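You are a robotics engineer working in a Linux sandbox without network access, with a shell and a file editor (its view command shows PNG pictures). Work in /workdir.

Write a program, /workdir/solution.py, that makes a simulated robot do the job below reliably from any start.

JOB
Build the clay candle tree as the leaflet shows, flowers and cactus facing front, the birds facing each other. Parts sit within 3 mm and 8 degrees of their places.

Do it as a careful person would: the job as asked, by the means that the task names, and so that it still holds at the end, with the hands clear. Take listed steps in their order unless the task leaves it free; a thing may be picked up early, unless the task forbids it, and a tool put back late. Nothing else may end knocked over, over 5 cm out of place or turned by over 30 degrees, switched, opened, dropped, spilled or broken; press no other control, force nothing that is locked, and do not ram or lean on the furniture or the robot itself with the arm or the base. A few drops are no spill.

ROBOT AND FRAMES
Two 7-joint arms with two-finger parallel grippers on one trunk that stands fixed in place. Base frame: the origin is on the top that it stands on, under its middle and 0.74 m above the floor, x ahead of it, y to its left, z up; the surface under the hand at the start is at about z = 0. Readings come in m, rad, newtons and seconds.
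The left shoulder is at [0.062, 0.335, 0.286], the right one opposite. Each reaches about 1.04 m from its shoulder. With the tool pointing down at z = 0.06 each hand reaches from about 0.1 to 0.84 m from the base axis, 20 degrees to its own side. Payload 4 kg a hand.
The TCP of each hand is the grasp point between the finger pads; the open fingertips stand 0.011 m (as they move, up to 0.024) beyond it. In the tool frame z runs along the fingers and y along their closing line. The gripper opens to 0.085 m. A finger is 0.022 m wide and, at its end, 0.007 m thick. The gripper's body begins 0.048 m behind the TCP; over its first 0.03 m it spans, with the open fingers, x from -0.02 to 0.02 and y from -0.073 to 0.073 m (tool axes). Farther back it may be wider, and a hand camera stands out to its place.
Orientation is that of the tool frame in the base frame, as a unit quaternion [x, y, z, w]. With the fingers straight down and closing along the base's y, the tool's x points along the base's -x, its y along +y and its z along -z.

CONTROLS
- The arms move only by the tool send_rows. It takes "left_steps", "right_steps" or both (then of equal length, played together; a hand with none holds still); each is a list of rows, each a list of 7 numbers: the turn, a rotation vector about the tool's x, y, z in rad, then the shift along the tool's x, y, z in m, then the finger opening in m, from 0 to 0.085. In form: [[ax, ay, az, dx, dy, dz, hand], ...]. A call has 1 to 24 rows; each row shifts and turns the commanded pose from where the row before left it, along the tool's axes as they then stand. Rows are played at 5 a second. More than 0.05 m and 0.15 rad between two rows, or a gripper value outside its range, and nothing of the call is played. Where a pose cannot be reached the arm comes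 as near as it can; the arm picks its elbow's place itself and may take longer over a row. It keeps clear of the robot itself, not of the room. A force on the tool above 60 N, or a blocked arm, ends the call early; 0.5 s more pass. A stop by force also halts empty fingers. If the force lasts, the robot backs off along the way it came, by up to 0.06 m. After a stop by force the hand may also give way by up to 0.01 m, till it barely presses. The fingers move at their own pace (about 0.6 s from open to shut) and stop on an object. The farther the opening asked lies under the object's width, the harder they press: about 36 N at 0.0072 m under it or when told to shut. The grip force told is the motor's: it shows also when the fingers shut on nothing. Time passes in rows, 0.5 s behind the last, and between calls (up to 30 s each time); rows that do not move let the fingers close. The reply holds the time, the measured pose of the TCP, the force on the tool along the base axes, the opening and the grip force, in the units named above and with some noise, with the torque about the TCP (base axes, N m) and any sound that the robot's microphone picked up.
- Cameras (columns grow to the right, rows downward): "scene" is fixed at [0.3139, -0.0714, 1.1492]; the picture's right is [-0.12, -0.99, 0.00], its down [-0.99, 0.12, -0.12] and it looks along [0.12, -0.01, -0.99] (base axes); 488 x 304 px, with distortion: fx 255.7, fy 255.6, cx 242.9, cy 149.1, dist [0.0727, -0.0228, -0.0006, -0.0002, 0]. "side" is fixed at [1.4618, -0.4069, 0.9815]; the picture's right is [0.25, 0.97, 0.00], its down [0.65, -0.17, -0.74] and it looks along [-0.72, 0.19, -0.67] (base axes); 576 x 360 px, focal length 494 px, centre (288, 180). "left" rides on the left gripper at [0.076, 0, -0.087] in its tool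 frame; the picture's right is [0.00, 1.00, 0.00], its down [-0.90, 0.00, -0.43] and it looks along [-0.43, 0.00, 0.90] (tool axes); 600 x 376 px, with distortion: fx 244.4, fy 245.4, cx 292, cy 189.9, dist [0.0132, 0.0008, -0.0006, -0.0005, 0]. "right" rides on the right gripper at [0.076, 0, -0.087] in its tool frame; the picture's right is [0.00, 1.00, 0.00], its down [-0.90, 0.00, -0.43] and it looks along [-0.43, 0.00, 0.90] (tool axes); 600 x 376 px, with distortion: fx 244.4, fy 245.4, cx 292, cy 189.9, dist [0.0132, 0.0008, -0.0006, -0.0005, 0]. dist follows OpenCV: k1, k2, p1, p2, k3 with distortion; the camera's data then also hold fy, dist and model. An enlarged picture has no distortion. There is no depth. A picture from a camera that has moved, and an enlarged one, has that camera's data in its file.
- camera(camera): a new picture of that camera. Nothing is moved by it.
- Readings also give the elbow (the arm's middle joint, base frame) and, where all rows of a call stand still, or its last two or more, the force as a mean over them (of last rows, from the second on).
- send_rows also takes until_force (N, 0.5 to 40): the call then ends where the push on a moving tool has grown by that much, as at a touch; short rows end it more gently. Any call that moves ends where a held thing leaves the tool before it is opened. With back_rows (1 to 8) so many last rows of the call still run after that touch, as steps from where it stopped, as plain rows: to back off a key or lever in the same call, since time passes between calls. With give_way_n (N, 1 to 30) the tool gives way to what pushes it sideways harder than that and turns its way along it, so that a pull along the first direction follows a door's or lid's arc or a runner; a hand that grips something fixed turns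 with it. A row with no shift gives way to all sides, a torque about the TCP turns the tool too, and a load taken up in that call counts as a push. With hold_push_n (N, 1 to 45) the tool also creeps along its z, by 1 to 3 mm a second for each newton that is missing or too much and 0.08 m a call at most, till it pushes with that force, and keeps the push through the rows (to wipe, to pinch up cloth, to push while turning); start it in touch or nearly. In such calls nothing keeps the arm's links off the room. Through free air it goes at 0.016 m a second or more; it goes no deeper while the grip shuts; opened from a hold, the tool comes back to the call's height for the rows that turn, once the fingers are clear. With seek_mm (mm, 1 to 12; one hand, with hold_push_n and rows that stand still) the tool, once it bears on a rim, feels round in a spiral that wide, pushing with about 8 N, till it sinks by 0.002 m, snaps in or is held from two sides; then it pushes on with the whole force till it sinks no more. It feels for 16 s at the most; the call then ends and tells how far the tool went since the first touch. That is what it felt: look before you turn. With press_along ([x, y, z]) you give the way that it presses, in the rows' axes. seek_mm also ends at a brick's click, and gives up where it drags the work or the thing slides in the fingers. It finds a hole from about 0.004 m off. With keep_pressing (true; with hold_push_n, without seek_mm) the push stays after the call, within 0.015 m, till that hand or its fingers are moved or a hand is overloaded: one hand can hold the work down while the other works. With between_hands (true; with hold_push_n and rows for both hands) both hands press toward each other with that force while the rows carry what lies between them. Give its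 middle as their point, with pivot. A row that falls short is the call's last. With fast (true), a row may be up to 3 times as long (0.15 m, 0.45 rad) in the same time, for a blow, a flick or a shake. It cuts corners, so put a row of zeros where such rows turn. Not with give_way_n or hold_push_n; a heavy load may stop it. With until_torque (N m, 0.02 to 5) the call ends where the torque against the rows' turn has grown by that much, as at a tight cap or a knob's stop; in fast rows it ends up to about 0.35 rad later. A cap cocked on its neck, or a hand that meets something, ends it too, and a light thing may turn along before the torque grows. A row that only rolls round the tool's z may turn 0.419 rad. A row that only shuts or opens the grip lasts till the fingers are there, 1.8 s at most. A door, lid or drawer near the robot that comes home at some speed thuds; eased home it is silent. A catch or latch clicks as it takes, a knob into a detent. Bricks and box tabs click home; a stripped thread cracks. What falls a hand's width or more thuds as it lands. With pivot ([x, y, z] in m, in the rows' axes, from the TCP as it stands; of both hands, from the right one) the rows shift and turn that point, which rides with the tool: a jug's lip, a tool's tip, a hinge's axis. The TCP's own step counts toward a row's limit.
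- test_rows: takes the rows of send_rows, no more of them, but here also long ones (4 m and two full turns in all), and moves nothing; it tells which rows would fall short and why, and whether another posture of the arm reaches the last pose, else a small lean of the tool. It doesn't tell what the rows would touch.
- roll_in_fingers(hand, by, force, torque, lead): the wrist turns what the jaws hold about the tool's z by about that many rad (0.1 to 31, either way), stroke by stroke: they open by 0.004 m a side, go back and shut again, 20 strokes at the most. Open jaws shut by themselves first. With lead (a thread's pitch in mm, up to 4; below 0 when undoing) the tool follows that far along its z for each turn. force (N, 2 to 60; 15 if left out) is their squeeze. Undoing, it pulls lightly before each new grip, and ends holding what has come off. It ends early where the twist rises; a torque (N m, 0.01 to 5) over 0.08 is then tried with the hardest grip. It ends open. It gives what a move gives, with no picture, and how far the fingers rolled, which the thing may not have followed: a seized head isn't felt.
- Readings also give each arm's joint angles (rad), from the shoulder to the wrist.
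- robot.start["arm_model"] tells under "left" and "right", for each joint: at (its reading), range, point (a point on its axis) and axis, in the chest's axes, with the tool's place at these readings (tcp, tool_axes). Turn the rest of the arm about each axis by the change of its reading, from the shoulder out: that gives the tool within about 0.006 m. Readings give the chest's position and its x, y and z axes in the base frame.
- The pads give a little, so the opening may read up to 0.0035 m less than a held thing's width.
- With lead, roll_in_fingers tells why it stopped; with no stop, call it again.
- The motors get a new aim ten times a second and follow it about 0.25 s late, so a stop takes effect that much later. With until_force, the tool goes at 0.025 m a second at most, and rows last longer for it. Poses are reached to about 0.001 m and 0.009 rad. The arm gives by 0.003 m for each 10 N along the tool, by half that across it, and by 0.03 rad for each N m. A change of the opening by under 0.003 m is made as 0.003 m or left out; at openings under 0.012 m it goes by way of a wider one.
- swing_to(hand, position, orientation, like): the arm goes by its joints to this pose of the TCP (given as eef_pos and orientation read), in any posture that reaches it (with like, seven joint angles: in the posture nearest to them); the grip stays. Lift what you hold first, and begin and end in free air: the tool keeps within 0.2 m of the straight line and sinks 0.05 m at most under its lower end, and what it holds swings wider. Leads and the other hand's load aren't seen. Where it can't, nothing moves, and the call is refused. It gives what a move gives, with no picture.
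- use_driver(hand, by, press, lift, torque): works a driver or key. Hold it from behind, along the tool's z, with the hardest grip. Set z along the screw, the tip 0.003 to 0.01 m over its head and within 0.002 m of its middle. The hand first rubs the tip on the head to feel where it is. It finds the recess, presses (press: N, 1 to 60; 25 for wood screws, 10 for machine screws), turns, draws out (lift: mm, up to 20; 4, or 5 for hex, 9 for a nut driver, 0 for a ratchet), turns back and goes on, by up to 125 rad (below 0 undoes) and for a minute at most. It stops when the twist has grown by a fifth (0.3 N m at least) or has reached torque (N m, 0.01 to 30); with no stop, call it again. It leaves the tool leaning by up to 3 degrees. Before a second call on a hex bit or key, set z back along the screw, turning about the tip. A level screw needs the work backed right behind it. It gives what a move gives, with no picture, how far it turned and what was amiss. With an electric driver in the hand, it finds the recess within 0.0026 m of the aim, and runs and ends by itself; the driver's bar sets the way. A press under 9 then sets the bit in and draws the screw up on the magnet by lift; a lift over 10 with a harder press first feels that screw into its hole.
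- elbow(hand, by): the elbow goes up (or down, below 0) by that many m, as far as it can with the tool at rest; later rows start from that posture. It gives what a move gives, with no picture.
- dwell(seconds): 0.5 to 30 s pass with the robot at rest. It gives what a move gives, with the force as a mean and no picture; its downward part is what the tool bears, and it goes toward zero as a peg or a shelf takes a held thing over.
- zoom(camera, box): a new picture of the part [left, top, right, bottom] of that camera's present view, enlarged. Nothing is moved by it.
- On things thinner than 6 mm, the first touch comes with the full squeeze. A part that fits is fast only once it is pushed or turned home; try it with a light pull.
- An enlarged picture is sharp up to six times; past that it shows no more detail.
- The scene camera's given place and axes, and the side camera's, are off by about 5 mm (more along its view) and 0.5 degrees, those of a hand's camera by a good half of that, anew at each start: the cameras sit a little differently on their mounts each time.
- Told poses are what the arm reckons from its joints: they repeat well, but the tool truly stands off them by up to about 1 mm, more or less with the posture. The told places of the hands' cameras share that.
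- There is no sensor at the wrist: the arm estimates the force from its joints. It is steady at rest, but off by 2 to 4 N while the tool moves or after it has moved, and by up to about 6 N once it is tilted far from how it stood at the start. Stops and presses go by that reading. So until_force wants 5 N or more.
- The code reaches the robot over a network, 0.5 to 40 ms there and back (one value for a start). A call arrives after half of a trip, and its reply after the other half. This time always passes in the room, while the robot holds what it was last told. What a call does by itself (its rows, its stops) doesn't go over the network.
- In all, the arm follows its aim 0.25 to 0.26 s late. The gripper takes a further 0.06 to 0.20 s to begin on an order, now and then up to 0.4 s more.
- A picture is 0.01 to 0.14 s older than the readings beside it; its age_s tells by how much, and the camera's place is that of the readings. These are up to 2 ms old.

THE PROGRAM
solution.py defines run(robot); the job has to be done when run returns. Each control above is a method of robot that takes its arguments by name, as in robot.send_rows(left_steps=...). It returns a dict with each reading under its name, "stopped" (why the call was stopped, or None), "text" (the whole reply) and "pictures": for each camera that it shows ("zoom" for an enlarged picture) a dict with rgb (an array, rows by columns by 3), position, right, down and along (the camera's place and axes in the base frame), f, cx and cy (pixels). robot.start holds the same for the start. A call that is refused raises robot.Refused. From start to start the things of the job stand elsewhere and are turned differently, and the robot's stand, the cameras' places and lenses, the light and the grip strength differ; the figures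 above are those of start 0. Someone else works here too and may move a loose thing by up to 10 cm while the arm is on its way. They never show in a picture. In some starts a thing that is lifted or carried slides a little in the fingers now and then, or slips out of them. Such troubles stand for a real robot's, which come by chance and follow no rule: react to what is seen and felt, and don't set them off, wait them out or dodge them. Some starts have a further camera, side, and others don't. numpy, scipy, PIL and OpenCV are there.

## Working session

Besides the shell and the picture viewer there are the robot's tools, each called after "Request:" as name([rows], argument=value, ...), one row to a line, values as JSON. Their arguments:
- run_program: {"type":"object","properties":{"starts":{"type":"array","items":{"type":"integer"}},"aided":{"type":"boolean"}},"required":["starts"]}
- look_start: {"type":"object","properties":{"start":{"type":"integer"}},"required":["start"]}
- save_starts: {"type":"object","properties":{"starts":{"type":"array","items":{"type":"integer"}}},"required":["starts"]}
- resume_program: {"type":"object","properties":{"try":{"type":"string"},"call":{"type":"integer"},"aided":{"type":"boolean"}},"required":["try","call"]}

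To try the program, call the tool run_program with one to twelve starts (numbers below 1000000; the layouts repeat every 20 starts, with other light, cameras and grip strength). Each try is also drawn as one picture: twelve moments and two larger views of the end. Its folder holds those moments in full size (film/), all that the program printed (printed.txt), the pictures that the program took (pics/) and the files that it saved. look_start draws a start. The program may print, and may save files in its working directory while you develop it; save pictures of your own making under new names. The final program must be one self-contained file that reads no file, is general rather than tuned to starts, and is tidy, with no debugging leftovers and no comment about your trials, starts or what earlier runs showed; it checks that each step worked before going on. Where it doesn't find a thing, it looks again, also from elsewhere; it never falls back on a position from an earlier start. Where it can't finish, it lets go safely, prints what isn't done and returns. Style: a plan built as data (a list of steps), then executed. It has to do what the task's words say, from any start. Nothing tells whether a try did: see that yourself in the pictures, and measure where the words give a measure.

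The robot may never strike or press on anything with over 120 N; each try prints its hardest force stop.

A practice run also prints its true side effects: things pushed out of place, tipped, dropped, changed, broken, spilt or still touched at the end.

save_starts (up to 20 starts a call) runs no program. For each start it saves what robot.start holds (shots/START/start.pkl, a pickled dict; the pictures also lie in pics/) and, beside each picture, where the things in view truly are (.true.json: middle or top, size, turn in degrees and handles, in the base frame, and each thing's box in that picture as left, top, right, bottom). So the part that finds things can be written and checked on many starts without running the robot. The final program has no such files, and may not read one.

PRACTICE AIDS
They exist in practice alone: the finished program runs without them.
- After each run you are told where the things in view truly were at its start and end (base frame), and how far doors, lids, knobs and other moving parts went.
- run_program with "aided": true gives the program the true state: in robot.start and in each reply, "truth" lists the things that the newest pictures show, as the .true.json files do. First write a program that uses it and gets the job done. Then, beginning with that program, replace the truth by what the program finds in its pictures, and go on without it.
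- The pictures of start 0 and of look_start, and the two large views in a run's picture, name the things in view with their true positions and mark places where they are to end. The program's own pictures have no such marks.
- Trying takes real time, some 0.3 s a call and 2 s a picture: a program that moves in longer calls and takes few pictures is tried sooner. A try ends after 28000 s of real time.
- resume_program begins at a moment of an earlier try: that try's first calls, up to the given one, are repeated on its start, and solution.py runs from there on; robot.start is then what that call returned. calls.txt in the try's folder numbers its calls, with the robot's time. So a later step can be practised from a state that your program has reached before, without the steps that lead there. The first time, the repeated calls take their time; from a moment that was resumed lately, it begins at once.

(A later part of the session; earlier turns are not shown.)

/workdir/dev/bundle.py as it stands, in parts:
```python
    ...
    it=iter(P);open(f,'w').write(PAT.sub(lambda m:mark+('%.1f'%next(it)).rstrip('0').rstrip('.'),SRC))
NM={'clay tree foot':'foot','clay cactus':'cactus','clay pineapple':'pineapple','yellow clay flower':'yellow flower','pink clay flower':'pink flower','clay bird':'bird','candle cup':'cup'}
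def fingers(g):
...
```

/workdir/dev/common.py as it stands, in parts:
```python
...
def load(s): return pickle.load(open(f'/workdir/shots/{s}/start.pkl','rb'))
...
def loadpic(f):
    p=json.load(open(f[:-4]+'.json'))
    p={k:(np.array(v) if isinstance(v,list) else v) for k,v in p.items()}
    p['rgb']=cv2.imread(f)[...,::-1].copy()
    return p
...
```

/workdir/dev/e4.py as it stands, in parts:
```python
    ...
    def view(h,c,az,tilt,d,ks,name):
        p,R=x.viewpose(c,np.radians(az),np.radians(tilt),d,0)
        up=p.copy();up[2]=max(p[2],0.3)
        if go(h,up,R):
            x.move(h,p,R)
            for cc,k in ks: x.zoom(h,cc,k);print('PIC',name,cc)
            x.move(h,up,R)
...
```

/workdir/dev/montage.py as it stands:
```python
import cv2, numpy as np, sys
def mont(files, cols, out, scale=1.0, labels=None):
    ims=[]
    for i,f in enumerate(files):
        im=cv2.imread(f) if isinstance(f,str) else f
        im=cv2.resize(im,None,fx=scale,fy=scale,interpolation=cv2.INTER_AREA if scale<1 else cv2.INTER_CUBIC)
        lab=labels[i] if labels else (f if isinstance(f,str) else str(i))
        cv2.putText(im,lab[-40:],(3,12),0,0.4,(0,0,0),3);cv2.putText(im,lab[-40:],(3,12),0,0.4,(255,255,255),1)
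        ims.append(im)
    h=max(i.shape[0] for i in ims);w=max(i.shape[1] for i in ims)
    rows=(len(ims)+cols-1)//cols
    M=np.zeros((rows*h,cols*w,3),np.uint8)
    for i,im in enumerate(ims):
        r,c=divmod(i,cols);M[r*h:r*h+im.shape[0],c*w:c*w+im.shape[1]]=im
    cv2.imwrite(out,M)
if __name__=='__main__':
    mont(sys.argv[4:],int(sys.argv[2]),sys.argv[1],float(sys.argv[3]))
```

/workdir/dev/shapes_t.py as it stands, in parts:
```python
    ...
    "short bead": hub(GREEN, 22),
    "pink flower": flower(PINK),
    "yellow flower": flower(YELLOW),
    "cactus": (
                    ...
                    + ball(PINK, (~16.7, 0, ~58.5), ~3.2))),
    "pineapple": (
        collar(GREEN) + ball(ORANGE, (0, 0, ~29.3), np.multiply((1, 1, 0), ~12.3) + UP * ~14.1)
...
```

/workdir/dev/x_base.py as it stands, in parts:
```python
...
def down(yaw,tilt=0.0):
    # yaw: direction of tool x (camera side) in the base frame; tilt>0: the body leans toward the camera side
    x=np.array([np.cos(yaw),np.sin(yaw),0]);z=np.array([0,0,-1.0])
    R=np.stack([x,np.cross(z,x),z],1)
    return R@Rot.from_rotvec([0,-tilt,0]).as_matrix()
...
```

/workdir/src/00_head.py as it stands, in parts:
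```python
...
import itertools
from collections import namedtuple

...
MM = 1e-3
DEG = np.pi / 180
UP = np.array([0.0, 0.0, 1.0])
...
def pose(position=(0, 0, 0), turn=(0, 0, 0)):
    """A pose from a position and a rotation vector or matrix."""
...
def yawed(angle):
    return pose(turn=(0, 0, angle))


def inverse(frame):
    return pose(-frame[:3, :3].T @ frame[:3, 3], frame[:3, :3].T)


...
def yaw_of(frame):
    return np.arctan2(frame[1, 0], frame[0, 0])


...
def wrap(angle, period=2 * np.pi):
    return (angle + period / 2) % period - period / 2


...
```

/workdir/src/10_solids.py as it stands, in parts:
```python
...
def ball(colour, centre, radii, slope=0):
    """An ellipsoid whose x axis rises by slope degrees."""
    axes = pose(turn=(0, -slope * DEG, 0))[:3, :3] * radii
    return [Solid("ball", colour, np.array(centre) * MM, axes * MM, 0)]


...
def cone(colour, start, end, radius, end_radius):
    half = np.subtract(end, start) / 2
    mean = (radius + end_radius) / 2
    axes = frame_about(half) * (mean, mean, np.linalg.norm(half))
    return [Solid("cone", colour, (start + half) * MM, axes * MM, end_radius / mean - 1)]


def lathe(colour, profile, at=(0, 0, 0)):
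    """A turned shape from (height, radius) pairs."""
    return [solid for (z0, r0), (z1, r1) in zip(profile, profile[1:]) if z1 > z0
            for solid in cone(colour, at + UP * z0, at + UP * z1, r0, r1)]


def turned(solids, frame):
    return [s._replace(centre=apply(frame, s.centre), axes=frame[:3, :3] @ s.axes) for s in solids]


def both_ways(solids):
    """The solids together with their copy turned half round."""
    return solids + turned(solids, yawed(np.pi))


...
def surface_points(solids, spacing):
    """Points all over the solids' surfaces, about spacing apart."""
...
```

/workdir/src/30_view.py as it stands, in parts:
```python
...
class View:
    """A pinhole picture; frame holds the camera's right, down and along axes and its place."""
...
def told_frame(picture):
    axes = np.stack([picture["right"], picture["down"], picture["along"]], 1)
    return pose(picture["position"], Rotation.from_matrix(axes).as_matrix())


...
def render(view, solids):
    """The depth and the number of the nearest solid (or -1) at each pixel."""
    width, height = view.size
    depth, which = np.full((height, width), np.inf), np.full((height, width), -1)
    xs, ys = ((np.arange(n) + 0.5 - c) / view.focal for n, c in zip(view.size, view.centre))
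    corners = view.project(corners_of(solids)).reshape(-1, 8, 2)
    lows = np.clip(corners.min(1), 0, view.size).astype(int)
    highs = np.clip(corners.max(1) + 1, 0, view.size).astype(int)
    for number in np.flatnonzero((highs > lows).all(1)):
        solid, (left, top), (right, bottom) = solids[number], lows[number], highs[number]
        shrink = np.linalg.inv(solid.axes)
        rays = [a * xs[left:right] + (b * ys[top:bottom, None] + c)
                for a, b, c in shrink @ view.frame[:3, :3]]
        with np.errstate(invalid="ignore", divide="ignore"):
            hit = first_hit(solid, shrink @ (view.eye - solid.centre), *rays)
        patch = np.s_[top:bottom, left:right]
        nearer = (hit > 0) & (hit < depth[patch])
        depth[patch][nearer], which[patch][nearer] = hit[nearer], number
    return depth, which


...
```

View /workdir/dev/m1.png

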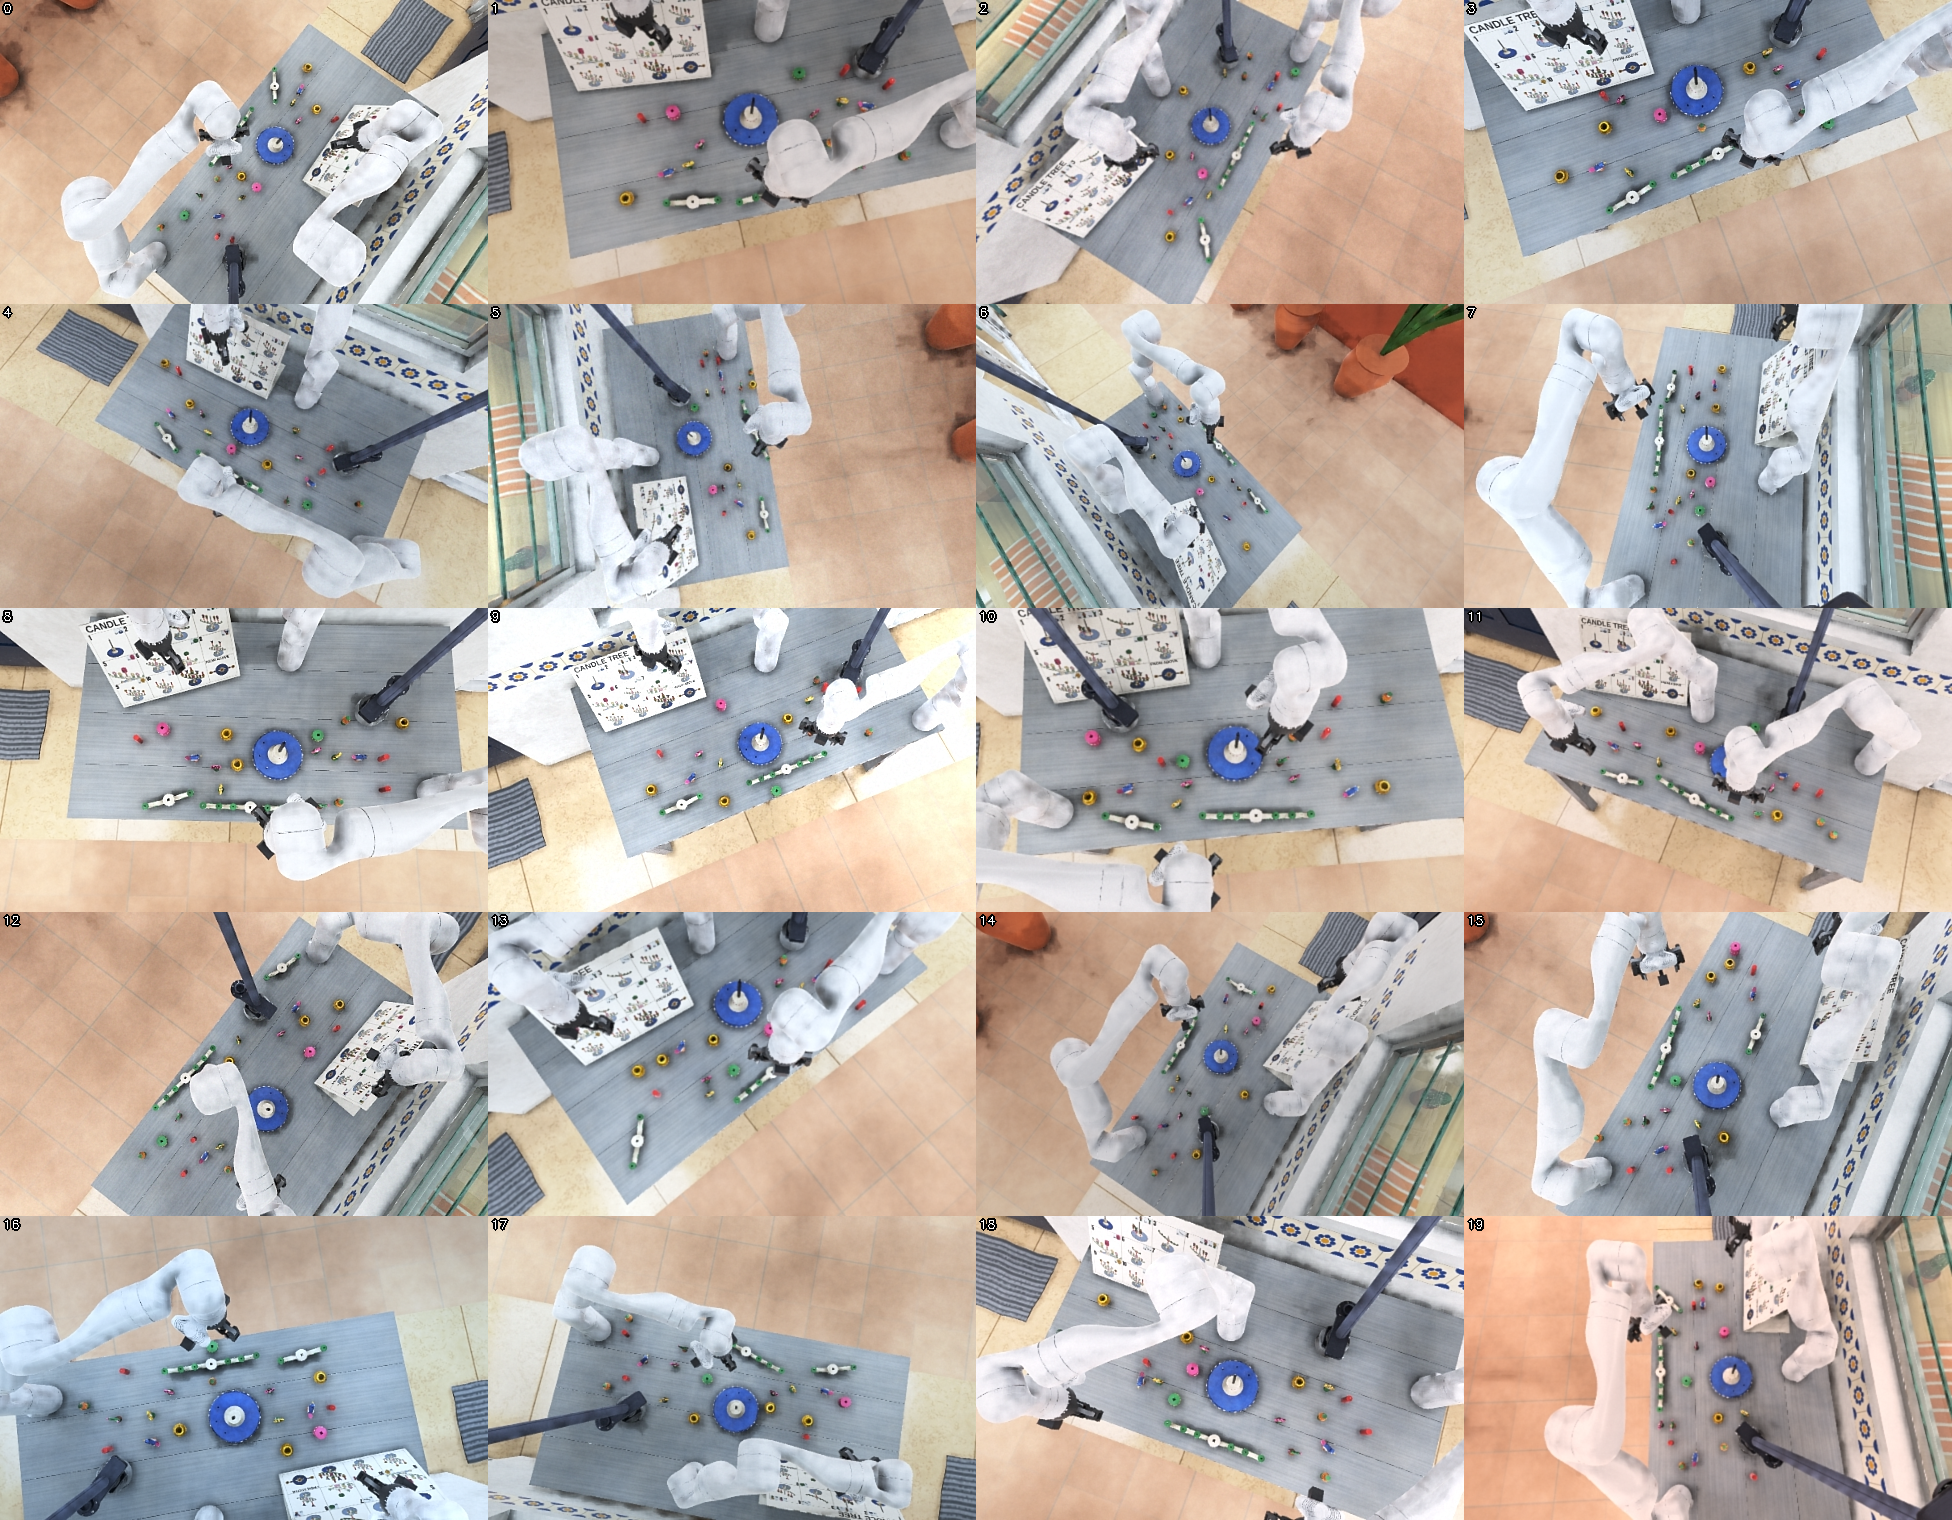

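```bash
cd /workdir && cat > src/20_kit.py <<'E'


# ---------------------------------------------------------------- the kit (mm)

PIN_HEIGHT, HUB_HEIGHT, TALL_BEAD_HEIGHT, SHORT_BEAD_HEIGHT = 13, 26, 42, 22
DISC_TOP, TRUNK_TOP, STACK_TOP, ROD_TOP = 23, 76, 192, 205
CUP_TOP, CUP_FLOOR = 36, 22
FRONT_PIN, SIDE_PIN = (0, -61, DISC_TOP), (43.1, -43.1, DISC_TOP)
INNER_SEAT, MIDDLE_SEAT, OUTER_SEAT, BIRD_SEAT = (56, 0, 21), (102, 0, 27), (152, 0, 44), (74, 0, 36)


def left(place):
    return (-place[0], *place[1:])


def pin(at):
    return lathe(BLACK, [(0, 2.5), (9.6, 2.5), (PIN_HEIGHT, 1.2)], at)


def collar(colour):
    return lathe(colour, [(0, 9), (0.6, 9.85), (13, 9.85), (17.2, 9.2)])


def hub(colour, height):
    body = lathe(colour, [(0, 15), (3.2, 18.8), (height - 3.2, 18.8), (height, 15)])
    return body + box(SHADE, (0, 0, height / 2), (4.35, 4.35, height / 2 + 0.02))


def foot():
    return (lathe(BLUE, [(0, 78.5), (3, 82.7), (12.6, 84.1), (DISC_TOP, 79.6)])
            + lathe(WHITE, [(DISC_TOP, 34), (36.5, 23), (60, 18), (TRUNK_TOP, 21)])
            + box(BLACK, (0, 0, 131), (4, 4, 56.5)) + box(BLACK, (0, 0, 189.5), (3.1, 3.1, 2.3))
            + pin((0, 0, STACK_TOP)) + pin(FRONT_PIN) + pin(SIDE_PIN) + pin(left(SIDE_PIN)))


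def bough(*seats):
    branch, joint = [], (12, 0, 10)
    for x, _, top in seats:
        knee = (x, 0, top - 13)
        branch += cone(WHITE, joint, knee, 8.5, 8.5) + ball(WHITE, knee, 8.5)
        branch += lathe(GREEN, [(-5, 10.8), (-0.5, 10.9), (0, 10.4)], (x, 0, top)) + pin((x, 0, top))
        joint = knee
    return hub(WHITE, HUB_HEIGHT) + both_ways(branch)


def flower(colour):
    petal, head = ball(colour, (11.6, 0, 0), (6.2, 3.9, 4.6)), ball(WHITE, (0, 0, 0), (6.8, 6.1, 6.8))
    for angle in np.arange(22.5, 360, 45):
        head += turned(petal, pose(turn=(0, angle * DEG, 0)))
    return collar(GREEN) + turned(head, pose(UP * 32 * MM))


def cactus():
    branch = ball(GREEN, (11, 0, 48), (10.3, 3.8, 7.3), 60) + ball(PINK, (16.7, 0, 58.3), 3.2)
    return collar(ORANGE) + ball(GREEN, (0, 0, 30), (11.7, 4.8, 15.8)) + both_ways(branch)


def pineapple():
    return (collar(GREEN) + ball(ORANGE, (0, 0, 29.2), (12.4, 12.4, 14.1))
            + lathe(GREEN, [(40, 3.1), (50, 7.8), (53.7, 2.5)]))


def bird():
    wings = [ball(WHITE, (-2, y, 26), (10.4, 2.3, 5.4), -9.5)[0] for y in (-8.6, 8.6)]
    return (collar(ORANGE) + ball(BLUE, (0, 0, 25), (17.6, 9.3, 9.5), 12) + wings
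            + ball(BLUE, (13, 0, 37.9), 7.2) + cone(YELLOW, (20, 0, 38), (26.3, 0, 38), 2.5, 0.2)
            + ball(PINK, (-20, 0, 32), (11.7, 7, 2.8), -41))


def cup():
    return (lathe(YELLOW, [(0, 9), (0.6, 9.85), (14, 9.85), (20, 20.9), (23, 21)])
            + lathe(YELLOW, [(21, 13.5), (CUP_TOP, 14.4)])
            + lathe(SHADE, [(CUP_TOP - 1, 10.2), (CUP_TOP + 0.02, 10.7)]))


def candle():
    return (lathe(RED, [(0, 7.2), (3, 8.75), (56, 8.85), (59.8, 4.2)])
            + lathe(WHITE, [(59.8, 0.6), (65, 0.6)]))


# The pads close on `width` and reach down to `low`, along one of `directions` (degrees).
Grip = namedtuple("Grip", "low width directions")
ALL_ROUND, ACROSS = range(0, 360, 15), (90, 270)
NEARLY_ACROSS = (75, 90, 105, 255, 270, 285)
SLANTWISE = (60, 120, 240, 300)


class Kind:
    """A sort of part. It looks the same in `symmetry` turns (0: in all) and is spotted by
    patches of `colour` at `marks`."""

    def __init__(self, name, solids, symmetry, colour, marks, *grips):
        self.name, self.solids, self.symmetry = name, solids, symmetry
        self.colour, self.marks, self.grips = colour, np.array(marks) * MM, grips
        self.points = surface_points(solids, 2.5 * MM)
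        self.height = self.points[:, 2].max()

    def nearest_alike(self, frame, wanted):
        """Of the poses that cannot be told from `frame`, the one nearest to `wanted`."""
        turn = yaw_of(inverse(frame) @ wanted)
        return frame @ yawed(turn - (wrap(turn, 2 * np.pi / self.symmetry) if self.symmetry else 0))


FOOT = Kind("foot", foot(), 1, BLUE, [(0, 0, 18)])
LONG_BOUGH = Kind("long bough", bough(INNER_SEAT, MIDDLE_SEAT, OUTER_SEAT), 2, GREEN,
                  [left(OUTER_SEAT), OUTER_SEAT], Grip(5, 38, NEARLY_ACROSS + SLANTWISE))
SHORT_BOUGH = Kind("short bough", bough(BIRD_SEAT), 2, GREEN, [left(BIRD_SEAT), BIRD_SEAT],
                   Grip(5, 38, NEARLY_ACROSS + SLANTWISE))
TALL_BEAD = Kind("tall bead", hub(PINK, TALL_BEAD_HEIGHT), 4, PINK, [(0, 0, 21)],
                 Grip(18, 38, ALL_ROUND))
SHORT_BEAD = Kind("short bead", hub(GREEN, SHORT_BEAD_HEIGHT), 4, GREEN, [(0, 0, 11)],
                  Grip(3, 38, ALL_ROUND))
YELLOW_FLOWER = Kind("yellow flower", flower(YELLOW), 2, YELLOW, [(0, 0, 34)],
                     Grip(2.5, 20, NEARLY_ACROSS))
PINK_FLOWER = Kind("pink flower", flower(PINK), 2, PINK, [(0, 0, 34)], Grip(2.5, 20, NEARLY_ACROSS))
CACTUS = Kind("cactus", cactus(), 2, GREEN, [(0, 0, 40)], Grip(2.5, 20, NEARLY_ACROSS))
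PINEAPPLE = Kind("pineapple", pineapple(), 0, ORANGE, [(0, 0, 29)], Grip(16, 25, ALL_ROUND))
BIRD = Kind("bird", bird(), 1, BLUE, [(5, 0, 29)], Grip(2.5, 20, ACROSS))
CUP = Kind("cup", cup(), 0, YELLOW, [(0, 0, 24)], Grip(25, 28, ALL_ROUND))
CANDLE = Kind("candle", candle(), 0, RED, [(0, 0, 30)], Grip(28, 18, ALL_ROUND))


# ---------------------------------------------------------------- the plan

# A part of `kind` goes on the earlier part `base`, at `place` (mm) and `turn` (degrees) in that
# part's frame, sliding down by `depth` (mm). The foot's front is its -y.
Step = namedtuple("Step", "name kind base place turn depth")


def on_pin(name, kind, base, place, turn=0):
    return Step(name, kind, base, place, turn, PIN_HEIGHT)


def on_rod(name, kind, height):
    return Step(name, kind, "foot", (0, 0, height), 0, ROD_TOP - height)


def in_cup(name, base):
    return Step(name, CANDLE, base, (0, 0, CUP_FLOOR), 0, CUP_TOP - CUP_FLOOR)


PLAN = [
    on_pin("cactus", CACTUS, "foot", FRONT_PIN),
    on_pin("left pineapple", PINEAPPLE, "foot", left(SIDE_PIN)),
    on_pin("right pineapple", PINEAPPLE, "foot", SIDE_PIN),
    on_rod("long bough", LONG_BOUGH, TRUNK_TOP),
    on_pin("left yellow flower", YELLOW_FLOWER, "long bough", left(INNER_SEAT)),
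    on_pin("right yellow flower", YELLOW_FLOWER, "long bough", INNER_SEAT),
    on_pin("left pink flower", PINK_FLOWER, "long bough", left(MIDDLE_SEAT)),
    on_pin("right pink flower", PINK_FLOWER, "long bough", MIDDLE_SEAT),
    on_rod("tall bead", TALL_BEAD, TRUNK_TOP + HUB_HEIGHT),
    on_rod("short bough", SHORT_BOUGH, TRUNK_TOP + HUB_HEIGHT + TALL_BEAD_HEIGHT),
    on_rod("short bead", SHORT_BEAD, STACK_TOP - SHORT_BEAD_HEIGHT),
    on_pin("left bird", BIRD, "short bough", left(BIRD_SEAT)),
    on_pin("right bird", BIRD, "short bough", BIRD_SEAT, 180),
    on_rod("top cup", CUP, STACK_TOP),
    on_pin("left cup", CUP, "long bough", left(OUTER_SEAT)),
    on_pin("right cup", CUP, "long bough", OUTER_SEAT),
    in_cup("top candle", "top cup"),
    in_cup("left candle", "left cup"),
    in_cup("right candle", "right cup"),
]
KIT = Counter([FOOT] + [step.kind for step in PLAN])


# ---------------------------------------------------------------- the robot and the fixtures (mm)

def fingertip(opening):
    """How far the fingertips stand beyond the TCP; they swing on links 57.5 mm long."""
    return np.sqrt(57.5 ** 2 - (opening / 2 - 5.7) ** 2) - 33


def hand_solids(opening):
    """The gripper and its camera in the tool frame."""
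    inside, tip = opening / 2, fingertip(opening)
    elbow = (0, 60 + opening / 17, -68 - opening / 4.3)
    finger = (box(UNKNOWN, (0, inside + 3.75, tip - 18.75), (11, 3.75, 18.75))
              + box(UNKNOWN, (0, inside + 10, tip - 26), (8, 4, 19.5))
              + box(UNKNOWN, (0, inside + 10, tip - 46), (19, 8, 8))
              + box(UNKNOWN, (0, inside + 19, tip - 51), (14, 13, 7))
              + cone(UNKNOWN, (0, inside + 26, tip - 51), elbow, 8, 8)
              + cone(UNKNOWN, elbow, (0, 30, -85), 8, 8) + ball(UNKNOWN, elbow, 8))
    for x in (-13, 0, 13):
        finger += cone(UNKNOWN, (x, inside + 7, tip - 46), (x, 13, -78), 6, 6)
    return (both_ways(finger) + box(UNKNOWN, (0, 0, -76), (19, 42, 28))
            + lathe(UNKNOWN, [(-250, 42), (-140, 42), (-100, 38), (-85, 30)])
            + box(UNKNOWN, (-42, 0, -103), (14, 20, 21)) + box(UNKNOWN, (81, 0, -99), (19, 16, 18))
            + box(UNKNOWN, (55, 0, -114), (22, 14, 10)) + box(UNKNOWN, (50, 0, -155), (26, 46, 16)))


@functools.cache
def hand_points(opening, spacing):
    return surface_points(hand_solids(opening), spacing * MM)


MAST = (lathe(UNKNOWN, [(0, 54), (35, 54), (70, 45)]) + box(UNKNOWN, (-33, 0, 80), (100, 30, 20))
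        + cone(UNKNOWN, (-12, 0, 85), (-165, 0, 720), 27, 27) + ball(UNKNOWN, (-140, 0, 810), 110))
TABLE_SIZE = np.array([1295, 725]) * MM
LEAFLET_SIZE, LEAFLET_SLOPE = np.array([420, 297]), 55 * DEG
LEAFLET_FACE = pose(turn=(LEAFLET_SLOPE, 0, 0))
LEAFLET = (turned(box(UNKNOWN, (0, 148, -3), (218, 158, 10)), LEAFLET_FACE)
           + box(UNKNOWN, (0, 180, 90), (200, 45, 90)))
E
sed -i 's/from collections import namedtuple/from collections import Counter, namedtuple/' src/00_head.py
sed -i 's/solid, (left, top), (right, bottom) = solids\[number\], lows\[number\], highs\[number\]/solid, (x0, y0), (x1, y1) = solids[number], lows[number], highs[number]/; s/xs\[left:right\] + (b \* ys\[top:bottom, None\] + c)/xs[x0:x1] + (b * ys[y0:y1, None] + c)/; s/np.s_\[top:bottom, left:right\]/np.s_[y0:y1, x0:x1]/' src/30_view.py
cat > dev/lib.py <<'E'
import glob,sys
sys.path.insert(0,'/workdir/dev')
from common import loadpic,load,truth
from montage import mont
for _f in sorted(glob.glob('/workdir/src/*.py')):
    exec(compile(open(_f).read(),_f,'exec'),globals())
NM={'clay tree foot':'foot','clay cactus':'cactus','clay pineapple':'pineapple','yellow clay flower':'yellow flower','pink clay flower':'pink flower','clay bird':'bird','candle cup':'cup','red candle':'candle'}
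KN={k.name:k for k in KIT}
def edge_overlay(im,view,solids,col=(0,255,255),scale=1):
    v=View(view.frame,view.focal*scale,view.centre*scale,view.size*scale)
    d,w=render(v,solids)
    e=(w!=np.roll(w,1,0))|(w!=np.roll(w,1,1))
    im[e]=col
    return im
E
ls runs/005_start9/pics | head -80; sed -n 1,60p runs/005_start9/calls.txt | cut -c1-150
```

```text
000_left.json
000_left.png
000_right.json
000_right.png
000_scene.json
000_scene.png
000_side.json
000_side.png
006_zoom.json
006_zoom.png
007_zoom.json
007_zoom.png
008_zoom.json
008_zoom.png
009_zoom.json
009_zoom.png
010_zoom.json
010_zoom.png
011_zoom.json
011_zoom.png
012_zoom.json
012_zoom.png
013_zoom.json
013_zoom.png
014_zoom.json
014_zoom.png
021_zoom.json
021_zoom.png
022_zoom.json
022_zoom.png
023_zoom.json
023_zoom.png
025_zoom.json
025_zoom.png
026_zoom.json
026_zoom.png
028_zoom.json
028_zoom.png
029_zoom.json
029_zoom.png
033_zoom.json
033_zoom.png
034_zoom.json
034_zoom.png
036_zoom.json
036_zoom.png
038_zoom.json
038_zoom.png
049_zoom.json
049_zoom.png
053_zoom.json
053_zoom.png
055_zoom.json
055_zoom.png
059_zoom.json
059_zoom.png
074_zoom.json
074_zoom.png
078_zoom.json
078_zoom.png
080_zoom.json
080_zoom.png
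084_zoom.json
084_zoom.png
098_zoom.json
098_zoom.png
101_zoom.json
101_zoom.png
104_zoom.json
104_zoom.png
107_zoom.json
107_zoom.png
121_zoom.json
121_zoom.png
124_zoom.json
124_zoom.png
127_zoom.json
127_zoom.png
130_zoom.json
130_zoom.png
1 1.6 s send_rows
2 2.8 s send_rows
3 13.0 s swing_to
4 14.2 s send_rows
5 14.2 s zoom
6 14.2 s zoom
7 14.3 s zoom
8 14.3 s zoom
9 14.4 s zoom
10 14.4 s zoom
11 14.5 s zoom
12 14.5 s zoom
13 14.6 s zoom
14 15.9 s send_rows
15 26.7 s swing_to
16 38.5 s swing_to
17 39.3 s send_rows
18 39.3 s zoom
19 39.4 s zoom
20 39.4 s zoom
21 40.6 s send_rows
22 40.6 s zoom
23 40.7 s zoom
24 41.8 s send_rows
25 41.9 s zoom
26 41.9 s zoom
27 55.5 s swing_to
28 56.6 s send_rows
29 56.6 s zoom
30 56.7 s zoom
31 57.8 s send_rows
32 57.9 s zoom
33 59.0 s send_rows
34 59.0 s zoom
35 61.4 s swing_to
36 62.3 s send_rows
37 75.9 s swing_to
38 77.7 s send_rows
39 79.4 s send_rows
40 80.5 s send_rows
41 81.9 s send_rows
42 81.9 s zoom
43 83.9 s send_rows
44 97.3 s swing_to
45 97.3 s zoom
46 99.5 s send_rows
47 99.5 s zoom
48 101.7 s send_rows
49 104.6 s send_rows
50 104.6 s zoom
51 122.4 s swing_to
52 124.4 s send_rows
53 126.1 s send_rows
54 127.2 s send_rows
55 129.9 s send_rows
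56 131.4 s send_rows
57 148.7 s swing_to
58 150.5 s send_rows
59 152.2 s send_rows
60 153.3 s send_rows
```

```bash
cd /workdir/dev && cat e4.py | head -50; cat > t1.py <<'E'
from lib import *
d=load(9)
mounts={h:inverse(pose(d[h+'_eef_pos'],Rotation.from_quat(d[h+'_orientation']).as_matrix()))@told_frame(d['pictures'][h]) for h in('left','right')}
P=lambda n:loadpic(f'/workdir/runs/005_start9/pics/{n:03d}_zoom.png')
for n in (21,22,23,25,26,28,29,33,34,36,38): print(n,P(n)['position'],P(n)['along'],P(n)['f'])
E
python t1.py
```

```text
def run(robot):
    x=X(robot)
    K={h:Kin(robot.start['arm_model'][h],np.array(robot.start['chest position'])) for h in('left','right')}
    def go(h,p,R):
        q=best_q(K[h],p,R)
        if q is None: print('noik',p); return False
        try: x.swing(h,p,R,q)
        except robot.Refused as e: print('ref',e,p); return False
        return True
    p,R=x.pose('right'); x.move('right',p+[0,0,0.08],R)
    p,R=x.pose('left'); x.move('left',p+[0,0,0.1],R)
    def view(h,c,az,tilt,d,ks,name):
        p,R=x.viewpose(c,np.radians(az),np.radians(tilt),d,0)
        up=p.copy();up[2]=max(p[2],0.3)
        if go(h,up,R):
            x.move(h,p,R)
            for cc,k in ks: x.zoom(h,cc,k);print('PIC',name,cc)
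            x.move(h,up,R)
    view('left',[-0.07,0,0.3],75,64,0.3,[([-0.07,0,0.3],1.01)],'pole')
    view('left',[-0.03,0,0.1],70,40,0.33,[([-0.03,0,0.06],2)],'pole')
    view('left',[0,0,0.35],15,64,0.55,[([0,0,0.35],1.01),([0,0,0.06],4)],'pole')
    # self clearance
    def probe(h,p,R):
        p0,R0=x.pose(h);up=np.array([p[0],p[1],p0[2]])
        rv=Rot.from_matrix(R0.T@R).as_rotvec()
        rows=[[*map(float,rv),*map(float,R0.T@(up-p0)),0.04],[0,0,0,*map(float,R.T@(np.array(p)-up)),0.04]]
        t=robot.test_rows(**{h+'_steps':rows})['text'];print('PROBE',h,p,np.round(R[:,0],2),t[:260])
    go('left',[0.2,0.05,0.35],down(0));x.hand('left',0.04)
    for yaw in (0,90):
        for p in ([0.1,0,0.03],[0.08,0,0.03],[0.06,0,0.03],[0.0,0.12,0.03],[0.0,0.10,0.03],[0.0,0.08,0.03],[0.0,0.06,0.03],[-0.05,0.10,0.03],[-0.1,0.10,0.03]):
            probe('left',p,down(np.radians(yaw)))
    for p in ([0.2,0.2,0.03],[0.17,0.23,0.03],[0.15,0.26,0.03],[0.3,0.1,-0.01]): probe('left',p,down(0))
    for p in ([0.1,-0.18,0.03],[0.1,-0.2,0.03],[0.1,-0.22,0.03],[0.1,-0.24,0.03]): probe('left',p,down(np.radians(60)))
    x.hand('left',0.085)
    # long bough, foot, candle from low
    view('left',[0.455,-0.091,0.03],44,55,0.3,[([0.455,-0.091,0.03],1.7),([0.39,-0.03,0.03],3.5),([0.52,-0.155,0.03],3.5),([0.396,-0.221,0.04],4),([0.396,-0.221,0.17],6)],'lb')
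    view('left',[0.45,-0.65,0.12],60,55,0.62,[([0.45,-0.65,0.12],1.8),([0.45,-0.65,0.12],1.01)],'leaf')
    go('left',[0.35,0.45,0.4],down(np.pi))
    view('right',[0.585,-0.545,0.025],100,45,0.2,[([0.585,-0.545,0.035],3.5)],'candle')
    view('right',[0.659,-0.259,0.02],-100,45,0.2,[([0.659,-0.259,0.02],5)],'cup')
    view('right',[0.45,-0.7,0.12],135,50,0.45,[([0.45,-0.7,0.12],1.01)],'leaf')
    print('.\n'*1200)
21 [0.5485 0.0895 0.3706] [ 3.e-04 -1.e+00 -5.e-04] 250.1
22 [0.5485 0.0895 0.3706] [ 3.e-04 -1.e+00 -5.e-04] 637.5
23 [ 0.4724 -0.3299  0.4169] [ 4.305e-01  4.000e-04 -9.026e-01] 491.6
25 [0.5485 0.0894 0.3706] [ 2.e-04 -1.e+00 -5.e-04] 637.1
26 [ 0.4724 -0.3299  0.4169] [ 4.305e-01  4.000e-04 -9.026e-01] 857.1
28 [0.5485 0.0895 0.3706] [ 2.e-04 -1.e+00 -5.e-04] 637.1
29 [ 0.4724 -0.3299  0.4169] [ 4.304e-01  5.000e-04 -9.027e-01] 856.3
33 [0.5485 0.0895 0.3706] [ 3.e-04 -1.e+00 -5.e-04] 250.1
34 [0.5485 0.0895 0.3706] [ 2.e-04 -1.e+00 -5.e-04] 637.1
36 [0.5485 0.0894 0.3706] [ 2.e-04 -1.e+00 -5.e-04] 637.1
38 [0.5485 0.0895 0.3706] [ 2.e-04 -1.e+00 -5.e-04] 637.1
```

```bash
cd /workdir/dev && cat > t1.py <<'E'
from lib import *
from x_base import down
P=lambda n:loadpic(f'/workdir/runs/005_start9/pics/{n:03d}_zoom.png')
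ims=[]
for n,yaw,g in ((22,180,85),(28,180,20),(34,-90,85),(36,-90,40),(38,-90,20),(21,180,85)):
    p=P(n);T=pose([0.55,-0.33,0.33],down(yaw*DEG))
    v=View.of(p,told_frame(p)@pose(np.array([1.7,2.9,2.4])*MM,np.array([-3.4,-1.8,-5.5])*MM))
    im=cv2.resize(np.ascontiguousarray(p['rgb'][...,::-1]),None,fx=2,fy=2,interpolation=cv2.INTER_CUBIC)
    im=(255*(im/255.)**0.6).astype(np.uint8)
    edge_overlay(im,v,turned(hand_solids(g),T),scale=2)
    ims.append(im[::-1,::-1][:,300:900].copy())
mont(ims,3,'m1.png',1)
E
python t1.py
```

```text
(no output)
```

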